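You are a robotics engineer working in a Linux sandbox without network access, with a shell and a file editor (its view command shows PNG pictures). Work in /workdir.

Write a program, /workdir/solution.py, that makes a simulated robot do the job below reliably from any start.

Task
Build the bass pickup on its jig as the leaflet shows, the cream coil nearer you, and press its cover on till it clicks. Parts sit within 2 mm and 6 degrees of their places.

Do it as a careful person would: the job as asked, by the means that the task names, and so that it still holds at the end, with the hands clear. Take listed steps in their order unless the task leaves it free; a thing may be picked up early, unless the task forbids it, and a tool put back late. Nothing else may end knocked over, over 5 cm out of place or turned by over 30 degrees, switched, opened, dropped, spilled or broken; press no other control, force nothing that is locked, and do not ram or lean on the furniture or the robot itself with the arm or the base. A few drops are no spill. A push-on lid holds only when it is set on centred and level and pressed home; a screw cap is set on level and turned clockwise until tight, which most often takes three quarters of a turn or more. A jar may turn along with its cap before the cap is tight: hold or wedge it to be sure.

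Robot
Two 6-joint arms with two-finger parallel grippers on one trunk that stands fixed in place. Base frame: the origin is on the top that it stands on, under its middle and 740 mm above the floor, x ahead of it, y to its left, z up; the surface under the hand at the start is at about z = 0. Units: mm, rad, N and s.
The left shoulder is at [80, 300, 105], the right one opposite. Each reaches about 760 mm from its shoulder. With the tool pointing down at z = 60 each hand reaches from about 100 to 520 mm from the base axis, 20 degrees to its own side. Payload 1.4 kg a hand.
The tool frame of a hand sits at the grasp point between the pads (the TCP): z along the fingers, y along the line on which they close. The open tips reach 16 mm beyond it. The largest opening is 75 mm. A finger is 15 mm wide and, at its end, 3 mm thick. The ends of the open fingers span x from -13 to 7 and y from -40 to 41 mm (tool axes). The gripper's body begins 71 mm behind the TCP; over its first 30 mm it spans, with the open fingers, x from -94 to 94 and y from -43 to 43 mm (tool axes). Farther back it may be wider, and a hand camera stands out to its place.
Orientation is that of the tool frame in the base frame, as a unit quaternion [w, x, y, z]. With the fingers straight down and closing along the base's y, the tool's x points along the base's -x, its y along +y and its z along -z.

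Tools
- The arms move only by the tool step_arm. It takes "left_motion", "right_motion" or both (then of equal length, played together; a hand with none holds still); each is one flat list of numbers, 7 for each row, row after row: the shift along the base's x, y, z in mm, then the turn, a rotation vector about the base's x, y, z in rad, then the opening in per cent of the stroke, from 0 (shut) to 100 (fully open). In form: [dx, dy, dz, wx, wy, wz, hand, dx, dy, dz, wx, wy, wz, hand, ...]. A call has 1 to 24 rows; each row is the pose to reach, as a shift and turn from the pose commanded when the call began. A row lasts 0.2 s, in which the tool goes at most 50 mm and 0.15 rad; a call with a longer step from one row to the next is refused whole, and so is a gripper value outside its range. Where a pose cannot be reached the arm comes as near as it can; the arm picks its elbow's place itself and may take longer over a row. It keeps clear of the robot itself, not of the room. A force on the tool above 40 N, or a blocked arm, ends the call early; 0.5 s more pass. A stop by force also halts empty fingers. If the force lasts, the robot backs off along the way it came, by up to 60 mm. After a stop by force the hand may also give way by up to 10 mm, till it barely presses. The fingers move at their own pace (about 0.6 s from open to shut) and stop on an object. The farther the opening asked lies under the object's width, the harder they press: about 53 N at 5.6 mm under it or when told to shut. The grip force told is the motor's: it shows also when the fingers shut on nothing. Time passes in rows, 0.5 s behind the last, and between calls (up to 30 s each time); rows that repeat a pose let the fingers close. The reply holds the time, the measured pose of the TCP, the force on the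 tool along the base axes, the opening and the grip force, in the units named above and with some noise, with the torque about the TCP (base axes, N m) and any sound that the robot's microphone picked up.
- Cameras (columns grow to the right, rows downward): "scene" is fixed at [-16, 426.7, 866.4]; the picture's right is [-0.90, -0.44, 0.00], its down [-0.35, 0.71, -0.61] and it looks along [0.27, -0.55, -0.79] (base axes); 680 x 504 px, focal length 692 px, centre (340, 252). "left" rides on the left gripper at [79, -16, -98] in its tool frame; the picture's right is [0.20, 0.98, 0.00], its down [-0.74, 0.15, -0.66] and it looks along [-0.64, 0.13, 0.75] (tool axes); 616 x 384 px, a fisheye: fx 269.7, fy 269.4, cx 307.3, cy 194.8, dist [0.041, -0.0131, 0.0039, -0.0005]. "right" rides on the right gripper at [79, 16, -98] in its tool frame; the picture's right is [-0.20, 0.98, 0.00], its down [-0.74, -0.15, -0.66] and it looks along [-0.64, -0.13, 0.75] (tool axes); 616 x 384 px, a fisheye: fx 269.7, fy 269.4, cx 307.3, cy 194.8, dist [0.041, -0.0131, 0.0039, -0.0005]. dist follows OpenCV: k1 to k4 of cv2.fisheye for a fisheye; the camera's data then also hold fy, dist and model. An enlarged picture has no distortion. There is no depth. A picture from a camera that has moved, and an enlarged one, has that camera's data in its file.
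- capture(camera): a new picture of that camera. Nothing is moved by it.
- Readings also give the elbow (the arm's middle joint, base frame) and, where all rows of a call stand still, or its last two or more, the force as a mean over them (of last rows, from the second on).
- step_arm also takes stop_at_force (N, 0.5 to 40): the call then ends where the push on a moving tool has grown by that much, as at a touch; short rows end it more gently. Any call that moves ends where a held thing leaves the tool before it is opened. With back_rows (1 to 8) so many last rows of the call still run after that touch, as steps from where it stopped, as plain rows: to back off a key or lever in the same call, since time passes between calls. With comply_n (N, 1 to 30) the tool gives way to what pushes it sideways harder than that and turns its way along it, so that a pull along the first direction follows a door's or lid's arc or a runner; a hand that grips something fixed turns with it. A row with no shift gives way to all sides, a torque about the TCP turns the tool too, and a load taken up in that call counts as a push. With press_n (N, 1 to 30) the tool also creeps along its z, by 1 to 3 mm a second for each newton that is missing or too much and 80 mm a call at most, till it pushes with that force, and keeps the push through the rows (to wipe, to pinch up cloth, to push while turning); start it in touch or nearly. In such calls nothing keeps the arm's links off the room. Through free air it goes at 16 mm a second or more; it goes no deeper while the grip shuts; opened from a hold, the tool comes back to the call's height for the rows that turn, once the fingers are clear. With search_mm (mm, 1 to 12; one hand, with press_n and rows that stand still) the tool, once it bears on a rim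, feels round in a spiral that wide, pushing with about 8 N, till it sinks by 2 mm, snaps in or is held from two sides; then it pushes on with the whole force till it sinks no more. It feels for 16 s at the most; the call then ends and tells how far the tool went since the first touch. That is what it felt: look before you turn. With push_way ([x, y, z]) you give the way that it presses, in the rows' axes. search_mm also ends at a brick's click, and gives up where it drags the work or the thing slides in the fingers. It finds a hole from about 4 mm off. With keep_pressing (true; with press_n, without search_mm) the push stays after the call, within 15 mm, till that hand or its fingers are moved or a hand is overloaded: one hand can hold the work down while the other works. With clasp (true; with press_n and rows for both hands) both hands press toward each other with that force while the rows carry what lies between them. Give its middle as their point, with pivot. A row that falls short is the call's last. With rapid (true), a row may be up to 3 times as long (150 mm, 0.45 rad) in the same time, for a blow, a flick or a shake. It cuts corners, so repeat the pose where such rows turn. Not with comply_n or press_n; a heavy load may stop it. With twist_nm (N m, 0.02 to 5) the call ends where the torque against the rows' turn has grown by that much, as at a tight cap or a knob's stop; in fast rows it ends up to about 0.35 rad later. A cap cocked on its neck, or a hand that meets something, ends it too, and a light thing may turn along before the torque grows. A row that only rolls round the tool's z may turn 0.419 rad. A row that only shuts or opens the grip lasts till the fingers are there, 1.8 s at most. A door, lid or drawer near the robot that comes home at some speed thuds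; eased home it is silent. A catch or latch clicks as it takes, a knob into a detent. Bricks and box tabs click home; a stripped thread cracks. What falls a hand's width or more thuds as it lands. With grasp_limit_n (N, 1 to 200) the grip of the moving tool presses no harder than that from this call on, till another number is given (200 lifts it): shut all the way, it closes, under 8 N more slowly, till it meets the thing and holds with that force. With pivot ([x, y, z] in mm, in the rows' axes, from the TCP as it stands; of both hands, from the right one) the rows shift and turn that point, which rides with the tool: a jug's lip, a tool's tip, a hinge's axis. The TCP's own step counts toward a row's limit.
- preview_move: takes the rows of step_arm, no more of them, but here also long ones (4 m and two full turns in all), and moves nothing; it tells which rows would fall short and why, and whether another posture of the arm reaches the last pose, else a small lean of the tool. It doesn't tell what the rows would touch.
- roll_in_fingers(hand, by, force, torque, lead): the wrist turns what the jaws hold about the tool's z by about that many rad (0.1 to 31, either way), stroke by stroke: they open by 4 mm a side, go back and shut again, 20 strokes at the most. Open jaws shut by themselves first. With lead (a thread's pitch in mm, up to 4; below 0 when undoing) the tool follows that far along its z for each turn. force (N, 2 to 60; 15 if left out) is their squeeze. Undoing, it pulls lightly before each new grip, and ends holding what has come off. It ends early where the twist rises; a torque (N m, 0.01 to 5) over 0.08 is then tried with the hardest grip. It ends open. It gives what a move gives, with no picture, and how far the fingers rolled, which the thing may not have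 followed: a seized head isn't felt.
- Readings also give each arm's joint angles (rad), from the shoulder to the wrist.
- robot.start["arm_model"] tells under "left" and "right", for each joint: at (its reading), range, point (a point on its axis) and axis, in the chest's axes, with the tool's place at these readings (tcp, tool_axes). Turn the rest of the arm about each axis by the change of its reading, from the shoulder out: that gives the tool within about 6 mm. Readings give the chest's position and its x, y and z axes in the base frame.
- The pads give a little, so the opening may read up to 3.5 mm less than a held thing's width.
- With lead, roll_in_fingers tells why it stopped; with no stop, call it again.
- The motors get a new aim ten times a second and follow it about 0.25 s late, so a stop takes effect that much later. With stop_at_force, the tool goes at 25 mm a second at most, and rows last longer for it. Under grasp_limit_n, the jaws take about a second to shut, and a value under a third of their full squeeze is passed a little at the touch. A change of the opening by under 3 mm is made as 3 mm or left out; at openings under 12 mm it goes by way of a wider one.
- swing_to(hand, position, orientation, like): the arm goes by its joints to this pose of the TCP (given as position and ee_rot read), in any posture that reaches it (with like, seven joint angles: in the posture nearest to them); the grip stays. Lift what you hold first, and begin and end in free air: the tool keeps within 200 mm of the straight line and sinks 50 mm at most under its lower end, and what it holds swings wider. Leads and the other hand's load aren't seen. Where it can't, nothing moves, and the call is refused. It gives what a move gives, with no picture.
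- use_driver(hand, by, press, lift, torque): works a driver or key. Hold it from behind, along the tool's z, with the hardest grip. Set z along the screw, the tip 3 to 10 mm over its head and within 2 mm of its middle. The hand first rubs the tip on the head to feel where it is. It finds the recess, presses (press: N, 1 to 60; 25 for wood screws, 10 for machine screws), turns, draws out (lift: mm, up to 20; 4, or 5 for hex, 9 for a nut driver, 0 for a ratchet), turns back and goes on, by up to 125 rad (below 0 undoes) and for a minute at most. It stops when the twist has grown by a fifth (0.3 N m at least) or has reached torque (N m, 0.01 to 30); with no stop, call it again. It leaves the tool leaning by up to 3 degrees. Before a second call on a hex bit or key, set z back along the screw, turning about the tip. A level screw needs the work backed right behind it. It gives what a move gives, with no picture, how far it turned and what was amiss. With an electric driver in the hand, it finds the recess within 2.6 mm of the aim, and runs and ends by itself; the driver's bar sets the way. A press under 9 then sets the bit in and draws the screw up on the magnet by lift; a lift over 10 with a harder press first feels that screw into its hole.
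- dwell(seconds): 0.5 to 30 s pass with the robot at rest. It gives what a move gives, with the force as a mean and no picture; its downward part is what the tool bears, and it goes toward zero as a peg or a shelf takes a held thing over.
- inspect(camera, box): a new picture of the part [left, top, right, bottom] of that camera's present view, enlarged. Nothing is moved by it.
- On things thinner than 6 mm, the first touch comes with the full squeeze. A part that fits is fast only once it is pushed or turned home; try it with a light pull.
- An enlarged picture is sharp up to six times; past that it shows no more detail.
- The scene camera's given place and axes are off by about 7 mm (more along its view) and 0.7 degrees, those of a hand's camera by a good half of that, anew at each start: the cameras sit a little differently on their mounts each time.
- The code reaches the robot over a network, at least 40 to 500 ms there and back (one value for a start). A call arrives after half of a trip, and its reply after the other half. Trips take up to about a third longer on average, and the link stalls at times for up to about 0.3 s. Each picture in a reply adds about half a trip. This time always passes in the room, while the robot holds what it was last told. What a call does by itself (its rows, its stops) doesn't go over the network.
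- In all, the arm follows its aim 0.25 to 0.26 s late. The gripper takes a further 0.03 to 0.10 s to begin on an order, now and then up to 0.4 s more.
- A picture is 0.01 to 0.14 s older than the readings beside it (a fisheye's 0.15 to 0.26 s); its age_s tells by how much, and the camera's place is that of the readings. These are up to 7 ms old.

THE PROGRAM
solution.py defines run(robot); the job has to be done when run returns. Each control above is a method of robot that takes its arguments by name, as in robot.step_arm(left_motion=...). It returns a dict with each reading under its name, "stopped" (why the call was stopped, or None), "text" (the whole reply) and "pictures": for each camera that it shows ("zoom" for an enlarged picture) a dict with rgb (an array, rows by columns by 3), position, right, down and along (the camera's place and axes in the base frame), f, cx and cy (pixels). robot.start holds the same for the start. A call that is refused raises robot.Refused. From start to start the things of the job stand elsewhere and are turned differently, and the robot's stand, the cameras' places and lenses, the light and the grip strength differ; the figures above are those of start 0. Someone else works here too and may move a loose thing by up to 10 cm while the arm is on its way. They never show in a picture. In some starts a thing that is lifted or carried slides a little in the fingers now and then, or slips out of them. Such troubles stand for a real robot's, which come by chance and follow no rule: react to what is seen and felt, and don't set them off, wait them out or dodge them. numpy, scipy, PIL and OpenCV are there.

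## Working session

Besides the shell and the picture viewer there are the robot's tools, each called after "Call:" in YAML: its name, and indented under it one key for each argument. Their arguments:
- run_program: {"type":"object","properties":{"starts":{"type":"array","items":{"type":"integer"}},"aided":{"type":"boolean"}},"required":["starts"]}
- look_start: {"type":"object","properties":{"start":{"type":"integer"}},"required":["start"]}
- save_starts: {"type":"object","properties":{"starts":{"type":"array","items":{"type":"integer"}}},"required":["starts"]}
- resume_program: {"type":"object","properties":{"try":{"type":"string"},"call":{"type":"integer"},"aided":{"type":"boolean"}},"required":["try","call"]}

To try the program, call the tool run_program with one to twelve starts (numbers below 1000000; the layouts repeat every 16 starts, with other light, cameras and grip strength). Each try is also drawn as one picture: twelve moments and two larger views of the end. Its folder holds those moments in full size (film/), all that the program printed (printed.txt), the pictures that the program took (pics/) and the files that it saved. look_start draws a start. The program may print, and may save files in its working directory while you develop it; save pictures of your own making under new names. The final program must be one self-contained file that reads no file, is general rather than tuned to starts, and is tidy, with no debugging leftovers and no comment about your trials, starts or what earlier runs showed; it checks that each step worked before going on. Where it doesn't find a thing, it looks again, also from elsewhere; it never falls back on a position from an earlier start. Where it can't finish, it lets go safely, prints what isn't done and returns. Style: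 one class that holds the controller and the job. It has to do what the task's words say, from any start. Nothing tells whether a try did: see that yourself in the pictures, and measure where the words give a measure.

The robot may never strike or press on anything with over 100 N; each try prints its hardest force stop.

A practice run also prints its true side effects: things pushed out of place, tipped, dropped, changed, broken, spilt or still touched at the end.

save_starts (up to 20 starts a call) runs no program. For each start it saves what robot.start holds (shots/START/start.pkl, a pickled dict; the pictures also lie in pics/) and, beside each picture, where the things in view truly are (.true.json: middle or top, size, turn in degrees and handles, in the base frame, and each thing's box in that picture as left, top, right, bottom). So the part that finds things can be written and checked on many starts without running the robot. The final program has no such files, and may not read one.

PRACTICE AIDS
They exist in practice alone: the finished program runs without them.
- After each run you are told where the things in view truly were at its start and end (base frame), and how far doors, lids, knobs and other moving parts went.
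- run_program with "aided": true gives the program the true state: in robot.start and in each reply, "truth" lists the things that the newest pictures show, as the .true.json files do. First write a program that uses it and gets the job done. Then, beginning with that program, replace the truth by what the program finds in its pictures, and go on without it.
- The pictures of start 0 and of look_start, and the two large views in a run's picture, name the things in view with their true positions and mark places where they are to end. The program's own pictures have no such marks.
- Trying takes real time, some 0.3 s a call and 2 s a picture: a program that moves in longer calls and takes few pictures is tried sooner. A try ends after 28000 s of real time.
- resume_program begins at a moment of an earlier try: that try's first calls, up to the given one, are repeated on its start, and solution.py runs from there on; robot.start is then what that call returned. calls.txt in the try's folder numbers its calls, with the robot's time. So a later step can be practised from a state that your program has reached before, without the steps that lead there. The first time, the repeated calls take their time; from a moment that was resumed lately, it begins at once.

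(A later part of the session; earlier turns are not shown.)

```bash
cd /workdir; cat solution.py; for f in kin vis parts; do echo "#### $f"; cat dev/$f.py; done
```

```text
import sys,pickle,time; sys.path.insert(0,'/workdir/dev')
from kin import *
def run(robot):
    D=Drv(robot); A=Arm(robot.start,'right')
    L=Drv(robot,'left'); L.go(T(Rz(30)@DOWN,[280,430,150]))
    mag=[t for t in robot.start['truth'] if t['name']=='bar magnet'][0]
    jig=np.array(mag['centre'])+Rz(mag['yaw']+90)@[-111,-105,0]
    S=[130,0,486,300]
    for r,az,z,tilt in ((370,-8,150,14),(370,20,150,14),(370,45,150,14),(330,66,140,5),(190,98,135,0),(200,55,135,0),(200,10,135,0),(290,-5,135,0),(290,35,135,0)):
        M=T(Rz(az)@Ry(-tilt)@DOWN,np.array([60,-300,z])+Rz(az)@[r,0,0])
        if goq(D,A,M,0): D.look(S);D.log[-1]['kind']='survey'
    def at(out,z,yaw,ty=0,tx=0): return T(Rz(yaw)@Ry(ty)@Rx(tx)@DOWN,np.r_[jig[:2],z]+Rz(yaw)@[out,0,0])
    for p in ((25,95,-45),(25,80,0),(10,80,45,-15),(15,80,90),(15,80,130,0,-10)):
        if goq(D,A,at(*p),0): D.look(S);D.log[-1]['kind']='cal'
    goq(D,A,at(-45,60,0))
    for g in (0,20,45,70,100):
        goq(D,A,at(-45,60,0),g,hold=3);D.look([180,80,436,330]);D.log[-1]['kind']='finger'
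    pickle.dump((robot.start,D.log),open('log.pkl','wb'))
#### kin
import numpy as np
from scipy.spatial.transform import Rotation as Rot
def q2R(q): return Rot.from_quat([q[1],q[2],q[3],q[0]]).as_matrix()
DOWN=np.diag([-1.,1,-1])
def Rz(a): return Rot.from_euler('z',a,degrees=True).as_matrix()
def Ry(a): return Rot.from_euler('y',a,degrees=True).as_matrix()
def Rx(a): return Rot.from_euler('x',a,degrees=True).as_matrix()
def T(R=np.eye(3),p=(0,0,0)):
    M=np.eye(4);M[:3,:3]=R;M[:3,3]=p;return M
def expm(w): return Rot.from_rotvec(w).as_matrix()
def logm(R): return Rot.from_matrix(R).as_rotvec()
J=[0,1,3,4,5,6]
class Arm:
    def __init__(s,start,h):
        m=start['arm_model'][h]
        s.at=np.array(m['at'])[J]; s.rng=np.array(m['range'])[J]
        s.pt=np.array(m['point'])[J]+[0,0,105]; s.ax=np.array(m['axis'])[J]; s.ax/=np.linalg.norm(s.ax,axis=1)[:,None]
        A=np.array(m['tool_axes']).T; U,_,V=np.linalg.svd(A)
        s.M=T(U@V,np.array(m['tcp'])+[0,0,105])
    def chain(s,q):
        G=np.eye(4);pts=[];axs=[];Gs=[]
        for i in range(6):
            pts.append(G[:3,:3]@s.pt[i]+G[:3,3]);axs.append(G[:3,:3]@s.ax[i])
            R=expm(s.ax[i]*(q[i]-s.at[i]));G=G@T(R,s.pt[i]-R@s.pt[i]);Gs.append(G)
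        return G@s.M,np.array(pts),np.array(axs),Gs
    def fk(s,q): return s.chain(q)[0]
    def ik(s,M,q):
        q=np.array(q,float)
        for it in range(40):
            F,p,a,_=s.chain(q)
            e=np.r_[M[:3,3]-F[:3,3],200*logm(M[:3,:3]@F[:3,:3].T)]
            if np.abs(e).max()<1e-3: break
            Jm=np.vstack([np.cross(a,F[:3,3]-p).T,200*a.T])
            d=np.linalg.solve(Jm.T@Jm+np.eye(6)*1.0,Jm.T@e)
            q+=d*min(1,0.4/np.abs(d).max())
        return q,np.abs(e).max()
class Drv:
    def __init__(s,robot,h='right'):
        s.r=robot;s.h=h;s.last=robot.start;s.log=[]
        s.cmd=s.pose();s.g=100
    def pose(s): return T(q2R(s.last[s.h+'_ee_rot']),s.last[s.h+'_position'])
    def go(s,M,g=None,v=35,hold=1,**kw):
        if g is not None: s.g=g
        d=M[:3,3]-s.cmd[:3,3]; w=logm(M[:3,:3]@s.cmd[:3,:3].T)
        n=int(max(np.linalg.norm(d)/v,np.linalg.norm(w)/0.14))+1
        if n+hold>24:
            s.go(T(expm(w/2)@s.cmd[:3,:3],s.cmd[:3,3]+d/2),v=v,hold=0); return s.go(M,v=v,hold=hold,**kw)
        rows=[]
        for i in list(range(1,n+1))+[n]*hold: rows+=list(d*i/n)+list(w*i/n)+[s.g]
        r=s.r.step_arm(**{s.h+'_motion':[float(x) for x in rows]},**kw)
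        s.cmd=M.copy();s.last=r;r['cmd']=M.copy();r.pop('truth',None);s.log.append(r)
        ex=[l for l in r['text'].split('\n') if not l.startswith(('t:','left_','right_','chest','right joints allow','left joints allow'))]
        if ex or r['stopped']: print('!!',r['stopped'],ex)
        return r
    def look(s,box):
        r=s.r.inspect(camera=s.h,box=[float(b) for b in box]);p=r['pictures']['zoom']
        s.log.append({'pic':p,'reading':s.last,'box':box,'truth':r.get('truth')});return p
def goq(D,A,M,g=None,hold=1):
    if g is not None: D.g=g
    q0,_=A.ik(D.cmd,np.array(D.last[D.h+'_joint angles'])[J]);q1,e=A.ik(M,q0)
    if e>0.1 or (q1<A.rng[:,0]).any() or (q1>A.rng[:,1]).any(): print('skip',np.round(M[:3,3]),np.round(q1,2));return False
    n=1
    while 1:
        P=[A.fk(q0+(q1-q0)*i/n) for i in range(n+1)]
        if all(np.linalg.norm(a[:3,3]-b[:3,3])<46 and np.linalg.norm(logm(a[:3,:3]@b[:3,:3].T))<0.14 for a,b in zip(P,P[1:])): break
        n+=1
    P=P[1:]+[P[-1]]*hold
    while P:
        c,P=P[:18],P[18:];rows=[]
        for m in c: rows+=list(m[:3,3]-D.cmd[:3,3])+list(logm(m[:3,:3]@D.cmd[:3,:3].T))+[D.g]
        r=D.r.step_arm(**{D.h+'_motion':[float(x) for x in rows]});D.cmd=c[-1];D.last=r;r['cmd']=c[-1];r.pop('truth',None);D.log.append(r)
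        ex=[l for l in r['text'].split('\n') if not l.startswith(('t:','left_','right_','chest','right joints allow','left joints allow'))]
        if ex or r['stopped']: print('!!',np.round(M[:3,3]),r['stopped'],ex)
    return True
#### vis
import numpy as np, cv2
from kin import *
cv2.setNumThreads(1)
def cam_of(p):
    A=np.array([p['right'],p['down'],p['along']]).T; U,_,V=np.linalg.svd(A)
    return T(U@V,p['position'])
def prep(p):
    im=np.sqrt(p['rgb'].astype(np.float32)+6)*16
    return dict(rgb=p['rgb'],im=cv2.GaussianBlur(im,(0,0),0.6),f=p['f'],c=np.array([p['cx'],p['cy']])-0.5,cam=cam_of(p))
def proj(v,X): return v['f']*X[...,:2]/X[...,2:]+v['c']
def tf(M,P): return P@M[:3,:3].T+M[:3,3]
def inv(M): return T(M[:3,:3].T,-M[:3,:3].T@M[:3,3])
def nudge(M,d): return M@T(expm(d[3:]),d[:3])
# rows: point(3) tangent(3) side normal(3) kind(0 top,1 bottom,2 hole)
def curve(xy,nrm,z,kind):
    n=len(xy);o=np.zeros(n)
    return np.c_[xy,o+z,-nrm[:,1],nrm[:,0],o,nrm,o,o+kind]
def ring(x,y,r,z,kind=0,n=20):
    a=(np.arange(n)+.5)*2*np.pi/n;u=np.c_[np.cos(a),np.sin(a)]
    return curve(u*r+[x,y],u*(-1 if kind==2 else 1),z,kind)
def line(a,b,z,kind,n):
    a=np.array(a,float);b=np.array(b,float);t=(b-a)/np.linalg.norm(b-a)
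    return curve(a+np.outer((np.arange(n)+.5)/n,b-a),np.tile([t[1],-t[0]],(n,1)),z,kind)
def rrect(hx,hy,r,z,kind,nx,ny,nr):
    out=[line((-hx+r,-hy),(hx-r,-hy),z,kind,nx),line((hx-r,hy),(-hx+r,hy),z,kind,nx)]
    if ny: out+=[line((hx,-hy+r),(hx,hy-r),z,kind,ny),line((-hx,hy-r),(-hx,-hy+r),z,kind,ny)]
    if nr:
        c=ring(0,0,r,z,kind,4*nr);c[:,:2]+=np.sign(c[:,:2])*[hx-r,hy-r];out.append(c)
    return np.vstack(out)
def geom(v,C,E):
    """C: part->camera"""
    X=tf(C,E[:,:3]);u=proj(v,X);t=proj(v,X+0.05*E[:,3:6]@C[:3,:3].T)-u
    t/=np.linalg.norm(t,axis=1)[:,None]+1e-12
    eye=inv(C)[:3,3]-E[:,:3];eye/=np.linalg.norm(eye,axis=1)[:,None]
    face=(eye*E[:,6:9]).sum(1)
    return X,u,np.c_[t[:,1],-t[:,0]],face
def profiles(v,u,n,R):
    s=np.arange(-R,R+.01,.5);t=np.c_[-n[:,1],n[:,0]]
    acc=0
    for k in (-1.5,0,1.5):
        xy=(u[:,None]+k*t[:,None]+s[None,:,None]*n[:,None]).astype(np.float32)
        acc=acc+cv2.remap(v['im'],xy[...,0],xy[...,1],cv2.INTER_CUBIC,borderMode=cv2.BORDER_REPLICATE)
    g=np.linalg.norm(acc[:,2:]-acc[:,:-2],axis=2)/3
    return s[1:-1],g
def find(v,u,n,sig,thr=2.0):
    s,g=profiles(v,u,n,np.ceil(2.5*sig+2))
    pk=(g[:,1:-1]>=g[:,:-2])&(g[:,1:-1]>g[:,2:])&(g[:,1:-1]>thr)
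    sc=np.where(pk,np.sqrt(np.minimum(g[:,1:-1],25))*np.exp(-.5*(s[1:-1]/(1.3*sig))**2),0)
    i=sc.argmax(1)+1;k=np.arange(len(u));a,b,c=g[k,i-1],g[k,i],g[k,i+1]
    d=s[i]+.25*(a-c)/np.minimum(a-2*b+c,-1e-6)
    return d,np.where(sc.max(1)>0,b/(b+4),0)
def usable(v,u,E,face):
    h,w=v['im'].shape[:2]
    ok=(u>3).all(1)&(u[:,0]<w-4)&(u[:,1]<h-4)&((E[:,9]!=1)|(face>0.15))
    if 'mask' in v:
        ui=np.clip(u,0,[w-1,h-1]).astype(int);ok&=v['mask'][ui[:,1],ui[:,0]]==0
    return ok
def fit(v,C,E,sigs=(6,4,3,2,1.5,1,1,.8),prior=None):
    for sig in sigs:
        X,u,n,face=geom(v,C,E);ok=usable(v,u,E,face)
        if ok.sum()<10: return C,0,None
        X,u,n,P=X[ok],u[ok],n[ok],E[ok,:3]
        d,w=find(v,u,n,sig)
        gx=np.c_[n,-(n*X[:,:2]).sum(1)/X[:,2]]*v['f']/X[:,2:]@C[:3,:3]
        Jm=np.c_[gx,np.cross(P,gx)];x=np.zeros(6)
        for _ in range(4):
            r=d-Jm@x;W=w/(1+(r/(0.6*sig))**2)**2
            H=(Jm.T*W)@Jm;x=np.linalg.solve(H+np.diag([1e-2]*3+[200]*3)*sig**2/4,(Jm.T*W)@d)
        C=nudge(C,x)
    r=d-Jm@x;good=(w>0)&(np.abs(r)<1)
    return C,good.mean(),dict(idx=np.nonzero(ok)[0],q=u+d[:,None]*n,n=n,w=w,r=r,good=good,H=H)
def orient(im,blur):
    a=cv2.GaussianBlur(im,(0,0),0.7)-cv2.GaussianBlur(im,(0,0),2.5)*0.9
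    gx=cv2.Sobel(a,-1,1,0)/8;gy=cv2.Sobel(a,-1,0,1)/8
    c=(gx*gx-gy*gy).sum(2);s=(2*gx*gy).sum(2);m=np.hypot(c,s)
    return cv2.GaussianBlur(np.dstack([c,s])/(m+6)[...,None],(0,0),blur)
def coarse(v,C,E,R=40,scales=(0.92,0.96,1,1.04,1.08),rots=(-6,-3,0,3,6),step=2):
    O=orient(v['im'],2.0);h,w=O.shape[:2]
    if 'mask' in v: O[v['mask']>0]=0
    best=(-1,)
    g=np.arange(-R,R+1,step);sh=np.stack(np.meshgrid(g,g),-1).reshape(-1,1,2)
    for sc in scales:
        for ro in rots:
            K=C@T(Rz(ro));K[:3,3]/=sc
            X,u,n,face=geom(v,K,E);ok=E[:,9]!=1;u=u[ok][::2];n=n[ok][::2]
            o=np.c_[n[:,0]**2-n[:,1]**2,2*n[:,0]*n[:,1]]
            xy=np.clip(np.rint(u).astype(int)+sh,0,[w-1,h-1]);s=(O[xy[...,1],xy[...,0]]*o).sum(2).mean(1)
            i=s.argmax()
            if s[i]>best[0]: best=(s[i],K,sh[i,0])
    s,K,d=best;a=K[:3,3]/np.linalg.norm(K[:3,3]);b=np.r_[K[:2,3]/K[2,3]+d/v['f'],1];b/=np.linalg.norm(b)
    return T(expm(np.cross(a,b)))@K,s
def draw(v,items,k=1):
    im=cv2.resize(v['rgb'][:,:,::-1],None,fx=k,fy=k,interpolation=cv2.INTER_CUBIC)
    for C,E,col in items:
        X,u,n,face=geom(v,C,E)
        for p in u[usable(v,u,E,face)]: cv2.circle(im,tuple(np.rint(((p+.5)*k-.5)*16).astype(int)),14,col,-1,cv2.LINE_AA,4)
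    return im
def jig_model(hx=74.75,hy=44.75,sx=66,sy=36,sr=3.97,sz=0.9,H=16):
    return np.vstack([rrect(hx,hy,4,H,0,40,24,0)]+[ring(a*sx,b*sy,sr,H+sz,0,16) for a in(-1,1) for b in(-1,1)])
#### parts
from vis import *
def plate_model(hx=49,hy=27,r=3,t=1.5,ex=62,ey=7,er=4,px=56,pr=2.3,qx=39,qy=11.5,qr=0.7,qz=14,bottom=True):
    o=[rrect(hx,hy,r,t,0,30,0,2)]
    for s in (1,-1):
        m=np.array([s,s])
        for a,b,n in (((hx,-hy+r),(hx,-ey-.5),6),((hx,ey+.5),(hx,hy-r),6),((hx+.5,-ey),(ex-er,-ey),4),((ex-er,ey),(hx+.5,ey),4),((ex,-ey+er),(ex,ey-er),3)):
            o.append(line(m*a,m*b,t,0,n))
        c=ring(0,0,er,t,0,12);c=c[c[:,0]*s>0];c[:,:2]+=np.sign(c[:,:2])*[ex-er,ey-er];o.append(c)
    top=np.vstack(o);b=top.copy();b[:,2]=0;b[:,9]=1
    return np.vstack([top]+([b] if bottom else [])+[ring(s*px,0,pr,t,2,14) for s in(1,-1)]+[ring(s*qx,u*qy,qr,qz,0,6) for s in(1,-1) for u in(1,-1)])
def coil_model(hx=44,hy=11,H=13,p1=9.5,p2=28.5,pr=5.1,qx=39,qr=2,ft=1.5):
    return np.vstack([rrect(hx,hy,hy,H,0,24,0,6),rrect(hx,hy,hy,H-ft,1,24,0,6),rrect(hx,hy,hy,0,1,24,0,6)]+[ring(x,0,pr,H,2,20) for x in(-p2,-p1,p1,p2)]+[ring(x,0,qr,H,2,12) for x in(-qx,qx)])
def cover_model(hx=48,hy=26,r=4,H=22,p1=9.5,p2=28.5,py=11.5,pr=5.3):
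    return np.vstack([rrect(hx,hy,r,H,0,30,16,3),rrect(hx,hy,r,0,1,30,16,3)]+[ring(x,y,pr,H,2,20) for x in(-p2,-p1,p1,p2) for y in(-py,py)])
def bar_model(hx=34,hy=6,H=6):
    return np.vstack([rrect(hx,hy,.3,H,0,30,5,0),rrect(hx,hy,.3,0,1,30,5,0)])
```

```bash
cd /workdir; for f in bundle cal3 f2; do echo "#### $f"; cat dev/$f.py; done; ls start0/pics shots/0 shots/0/pics; cat shots/0/pics/*scene.true.json | head -c 3500
```

```text
#### bundle
from vis import *
from scipy.optimize import least_squares
def bundle(model,p0,free,views,iters=3,sigs=(1.5,1,.8),filt=None):
    """views: list of [v,C]"""
    p=dict(p0)
    for it in range(iters):
        obs=[]
        for w in views:
            E=model(**p);C,q,info=fit(w[0],w[1],E,sigs);w[1]=C
            g=(info['w']>0)&(np.abs(info['r'])<2.5)
            obs.append((info['idx'][g],info['q'][g],info['n'][g],np.sqrt(info['w'][g])))
        def res(x):
            E=model(**{**p,**dict(zip(free,x))});o=[]
            for k,(w,(i,q,n,ww)) in enumerate(zip(views,obs)):
                C=nudge(w[1],x[len(free)+6*k:len(free)+6*k+6])
                o.append(((proj(w[0],tf(C,E[i,:3]))-q)*n).sum(1)*ww)
            return np.concatenate(o+[(x[:len(free)]-[p0[f] for f in free])*0.3])
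        r=least_squares(res,np.r_[[p[f] for f in free],np.zeros(6*len(views))],loss='cauchy',f_scale=0.4,max_nfev=12,x_scale='jac')
        p.update(zip(free,r.x))
        for k,w in enumerate(views): w[1]=nudge(w[1],r.x[len(free)+6*k:len(free)+6*k+6])
    print({k:round(float(x),2) for k,x in p.items()},'rms %.2f'%(1.48*np.median(np.abs(r.fun))))
    return p
#### cal3
import sys,pickle; sys.path.insert(0,'/workdir/dev')
from bundle import *
np.set_printoptions(precision=2,suppress=True,linewidth=200)
for s in (1,17,4):
    st,Jg,out=pickle.load(open(f'dev/cal{s}.pkl','rb'));A=Arm(st,'right')
    ms=[inv(T(q2R(l['reading']['right_ee_rot']),l['reading']['right_position']))@cam_of(l['pic']) for l,*_ in out]
    mt=T(Rot.from_matrix([m[:3,:3] for m in ms]).mean().as_matrix(),np.mean([m[:3,3] for m in ms],0))
    print(s,'mount',mt[:3,3],np.std([m[:3,3] for m in ms],0),np.degrees(logm(mt[:3,:3])))
    obs=[]
    for l,C,q,info in out:
        if q<0.8: continue
        qq,_=A.ik(cam_of(l['pic'])@inv(mt),np.array(l['reading']['right_joint angles'])[J])
        obs.append((qq,C,info['H'],np.array(l['reading']['right_joint angles'])[J]))
    def tau(q):
        F,p,a,G=A.chain(q)
        com=[(1,(p[1]+p[2])/2,1.2),(2,(p[2]+p[3])/2,1.0),(3,(p[3]+p[4])/2,0.45),(4,p[5],0.4),(5,tf(F,np.array([-38.,0,-100])),0.7)]
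        return np.array([sum(m*9.81e-3*np.cross(c-p[j],[0,0,-1])@a[j] for k,c,m in com if k>=j) for j in range(6)])
    taus=[tau(o[0]) for o in obs]
    def res(x,full=False):
        Jm=nudge(Jg,[x[12],x[13],0,0,0,x[14]]);o=[];raw=[]
        for (q,C,H,_),t in zip(obs,taus):
            cam=A.fk(q+x[:6]+np.r_[0,x[15:19],0]*t)@nudge(mt,x[6:12])
            D=inv(C)@inv(cam)@Jm;e=np.r_[D[:3,3],logm(D[:3,:3])];raw.append(np.r_[e[:3],np.degrees(e[3:])])
            o.append(e/np.r_[[.4]*3,[.003]*3])
        if full: return np.array(raw)
        return np.concatenate(o+[x[:6]/.03,x[6:9]/4,x[9:12]/.007,x[15:19]/cs])
    for cs in (1e-6,0.02):
        r=least_squares(res,np.zeros(19),x_scale='jac',loss='soft_l1');x=r.x
        print(' off',np.degrees(x[:6]),'mount',mt[:3,:3]@x[6:9],np.degrees(x[9:12]),'jig',x[12:14],np.degrees(x[14]).round(2),'c deg/Nm',np.degrees(x[15:19]),'rms',res(x,True).std(0))
    if s==1: print(np.c_[res(x,True),taus])
#### f2
import sys,pickle; sys.path.insert(0,'/workdir/dev')
from bundle import *
np.set_printoptions(precision=2,suppress=True,linewidth=200)
def seg(a,b,n,lo=0.08,hi=0.92):
    a=np.array(a,float);b=np.array(b,float);t=(b-a)/np.linalg.norm(b-a)
    return np.c_[a+np.outer(np.linspace(lo,hi,n),b-a),np.tile(t,(n,1)),np.zeros((n,4))]
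p0=dict(xf=4.5,v0=2.0,xk=5,vk=6.6,zk=-28,xb=0,vb=26,zb=-65,x2=-17,z2=-10,x3=-38,z3=-45,zr=0)
def fingers(w,xf,v0,xk,vk,zk,xb,vb,zb,x2,z2,x3,z3,zr):
    o=[]
    for s in (-1,1):
        f=[seg((xf,v0,0),(xk,vk,zk),16),seg((xk,vk,zk),(xb,vb,zb),14,.08,.7),seg((xf,0,0),(xf,v0,0),3,.25,.7)]
        if w>(10 if s<0 else 70): f+=[seg((xf,0,0),(-xf,0,zr),6,.15,.85),seg((-xf,0,zr),(x2,0,z2),8),seg((x2,0,z2),(x3,0,z3),12)]
        f=np.vstack(f);f[:,1]+=w/2;f[:,[1,4]]*=s;o.append(f)
    return np.vstack(o)
if __name__=='__main__':
  S=[]
  for s in range(32,40):
    st,log=pickle.load(open(f'runs/009_start{s}/log.pkl','rb'));L=[l for l in log if l.get('kind')=='finger']
    vs=[prep(l['pic']) for l in L];ws=[l['reading']['right_opening'] for l in L];ws[0]=0;ws[4]=75
    rd=L[0]['reading'];R0=expm(np.radians([-29.5,-36.3,96.85]));C0=inv(T(R0,[78.8,16.5,-113]))
    best=(0,)
    v=vs[4];E=fingers(75,**p0);C,sc=coarse(v,C0,E,R=50,scales=(.9,.93,.96,1,1.04,1.08),rots=(0,));C=T(C0[:3,:3],C[:3,3]);C,q,_=fit(v,C,E,(8,6,4,3))
    S.append([vs,ws,C,C0])
  p=dict(p0);K=list(p0)
  for it,sig in enumerate((6,4,3,2,1.5,1,1)):
    obs=[]
    for k,(vs,ws,C,C0) in enumerate(S):
        for j,(v,w) in enumerate(zip(vs,ws)):
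            E=fingers(w,**p);X,u,n,face=geom(v,C,E);ok=usable(v,u,E,face);d,wt=find(v,u,n,sig,4);ok&=wt>0
            obs.append((k,j,np.nonzero(ok)[0],(u+d[:,None]*n)[ok],n[ok]))
    def res(x):
        pp=dict(zip(K,x));o=[];y=x[len(K):].reshape(-1,9)
        Cs=[nudge(S[k][2],y[k,:6]) for k in range(len(S))]
        for k,j,i,q,n in obs:
            w=S[k][1][j];E=fingers(w,**pp)
            if 0<j<4: E[:,1]+=np.sign(E[:,1])*y[k,5+j]/2
            o.append(((proj(S[k][0][j],tf(Cs[k],E[i,:3]))-q)*n).sum(1))
        pr=[logm(S[k][3][:3,:3].T@Cs[k][:3,:3])/0.007*.5 for k in range(len(S))]
        return np.concatenate(o+pr+[(x[:len(K)]-[p0[f] for f in K])*.03,y[:,6:].ravel()*.2])
    r=least_squares(res,np.r_[[p[f] for f in K],np.zeros(9*len(S))],loss='soft_l1',f_scale=sig/4,max_nfev=8,x_scale='jac')
    p=dict(zip(K,r.x));y=r.x[len(K):].reshape(-1,9)
    for k in range(len(S)): S[k][2]=nudge(S[k][2],y[k,:6])
  print({k:round(float(x),2) for k,x in p.items()},1.48*np.median(np.abs(r.fun)))
  for k,(vs,ws,C,C0) in enumerate(S): print(inv(C)[:3,3],np.degrees(logm(C0[:3,:3].T@C[:3,:3])),y[k,6:])
  pickle.dump((p,[s[2] for s in S]),open('dev/f2.pkl','wb'))
  vs,ws,C,_=S[2]
  cv2.imwrite('v/a.png',np.hstack([draw(vs[0],[(C,fingers(0,**p),(0,255,0))],2)[300:1000,300:800],draw(vs[4],[(C,fingers(75,**p),(0,255,0))],2)[300:1000]]))
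shots/0:
pics
start.pkl

shots/0/pics:
000_left.json
000_left.png
000_left.true.json
000_right.json
000_right.png
000_right.true.json
000_scene.json
000_scene.png
000_scene.true.json

start0/pics:
000_left.json
000_left.png
000_right.json
000_right.png
000_scene.json
000_scene.png
{"time_s": 0.0, "things": [{"name": "base plate", "centre": [242.0, 90.0, 20.0], "size": [124.0, 54.0, 14.0], "yaw": 85.0, "tilt": 0, "foot_top_z": [13.0, 27.0], "box": [232, 359, 305, 434]}, {"name": "bar magnet", "centre": [324.0, 36.0, 18.0], "size": [68.0, 12.0, 6.0], "yaw": -90.0, "tilt": 0, "foot_top_z": [15.0, 21.0], "box": [222, 319, 255, 360]}, {"name": "maple spacer", "centre": [413.0, -82.0, 18.0], "size": [68.0, 5.0, 6.0], "yaw": -90.0, "tilt": 0, "foot_top_z": [15.0, 21.0], "box": [216, 242, 243, 275]}, {"name": "maple spacer", "centre": [379.0, -82.0, 18.0], "size": [68.0, 5.0, 6.0], "yaw": -90.0, "tilt": 0, "foot_top_z": [15.0, 21.0], "box": [235, 249, 261, 284]}, {"name": "cream coil", "centre": [252.0, 71.0, 7.0], "size": [88.0, 22.0, 13.0], "yaw": -64.0, "tilt": 0, "foot_top_z": [0.0, 13.0], "box": [264, 353, 280, 370]}, {"name": "black coil", "centre": [64.0, -106.0, 7.0], "size": [88.0, 22.0, 13.0], "yaw": -37.0, "tilt": 0, "foot_top_z": [0.0, 13.0], "box": [424, 312, 464, 365]}, {"name": "pole piece", "centre": [272.0, -239.0, 12.0], "size": [10.0, 10.0, 24.0], "yaw": -26.0, "tilt": 0, "foot_top_z": [0.0, 24.0], "box": [352, 217, 358, 230]}, {"name": "pole piece", "centre": [439.0, -23.0, 12.0], "size": [10.0, 10.0, 24.0], "yaw": -8.0, "tilt": 0, "foot_top_z": [0.0, 24.0], "box": [191, 275, 199, 288]}, {"name": "pole piece", "centre": [329.0, -58.0, 20.0], "size": [10.0, 10.0, 24.0], "yaw": 172.0, "tilt": 0, "foot_top_z": [8.0, 32.0], "box": [265, 282, 272, 296]}, {"name":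 "pole piece", "centre": [459.0, -191.0, 12.0], "size": [10.0, 10.0, 24.0], "yaw": 145.0, "tilt": 0, "foot_top_z": [0.0, 24.0], "box": [238, 198, 245, 211]}, {"name": "pole piece", "centre": [464.0, -294.0, 12.0], "size": [10.0, 10.0, 24.0], "yaw": -3.0, "tilt": 0, "foot_top_z": [0.0, 24.0], "box": [267, 158, 273, 171]}, {"name": "pole piece", "centre": [410.0, 130.0, 12.0], "size": [10.0, 10.0, 24.0], "yaw": -104.0, "tilt": 0, "foot_top_z": [0.0, 24.0]}, {"name": "pole piece", "centre": [456.0, 28.0, 12.0], "size": [10.0, 10.0, 24.0], "yaw": -163.0, "tilt": 0, "foot_top_z": [0.0, 24.0], "box": [161, 295, 171, 309]}, {"name": "pole piece", "centre": [234.0, -188.0, 12.0], "size": [10.0, 10.0, 24.0], "yaw": 55.0, "tilt": 0, "foot_top_z": [0.0, 24.0], "box": [359, 248, 366, 261]}, {"name": "pickup cover", "centre": [203.0, -267.0, 11.0], "size": [96.0, 52.0, 22.0], "yaw": 57.0, "tilt": 0, "foot_top_z": [0.0, 22.0], "box": [368, 203, 433, 253]}, {"name": "soundhole humidifier", "centre": [408.0, -418.0, 37.0], "size": [21.0, 21.0, 74.0], "yaw": -90.0, "tilt": 0, "foot_top_z": [0.0, 74.0], "box": [323, 101, 338, 141]}]}
```

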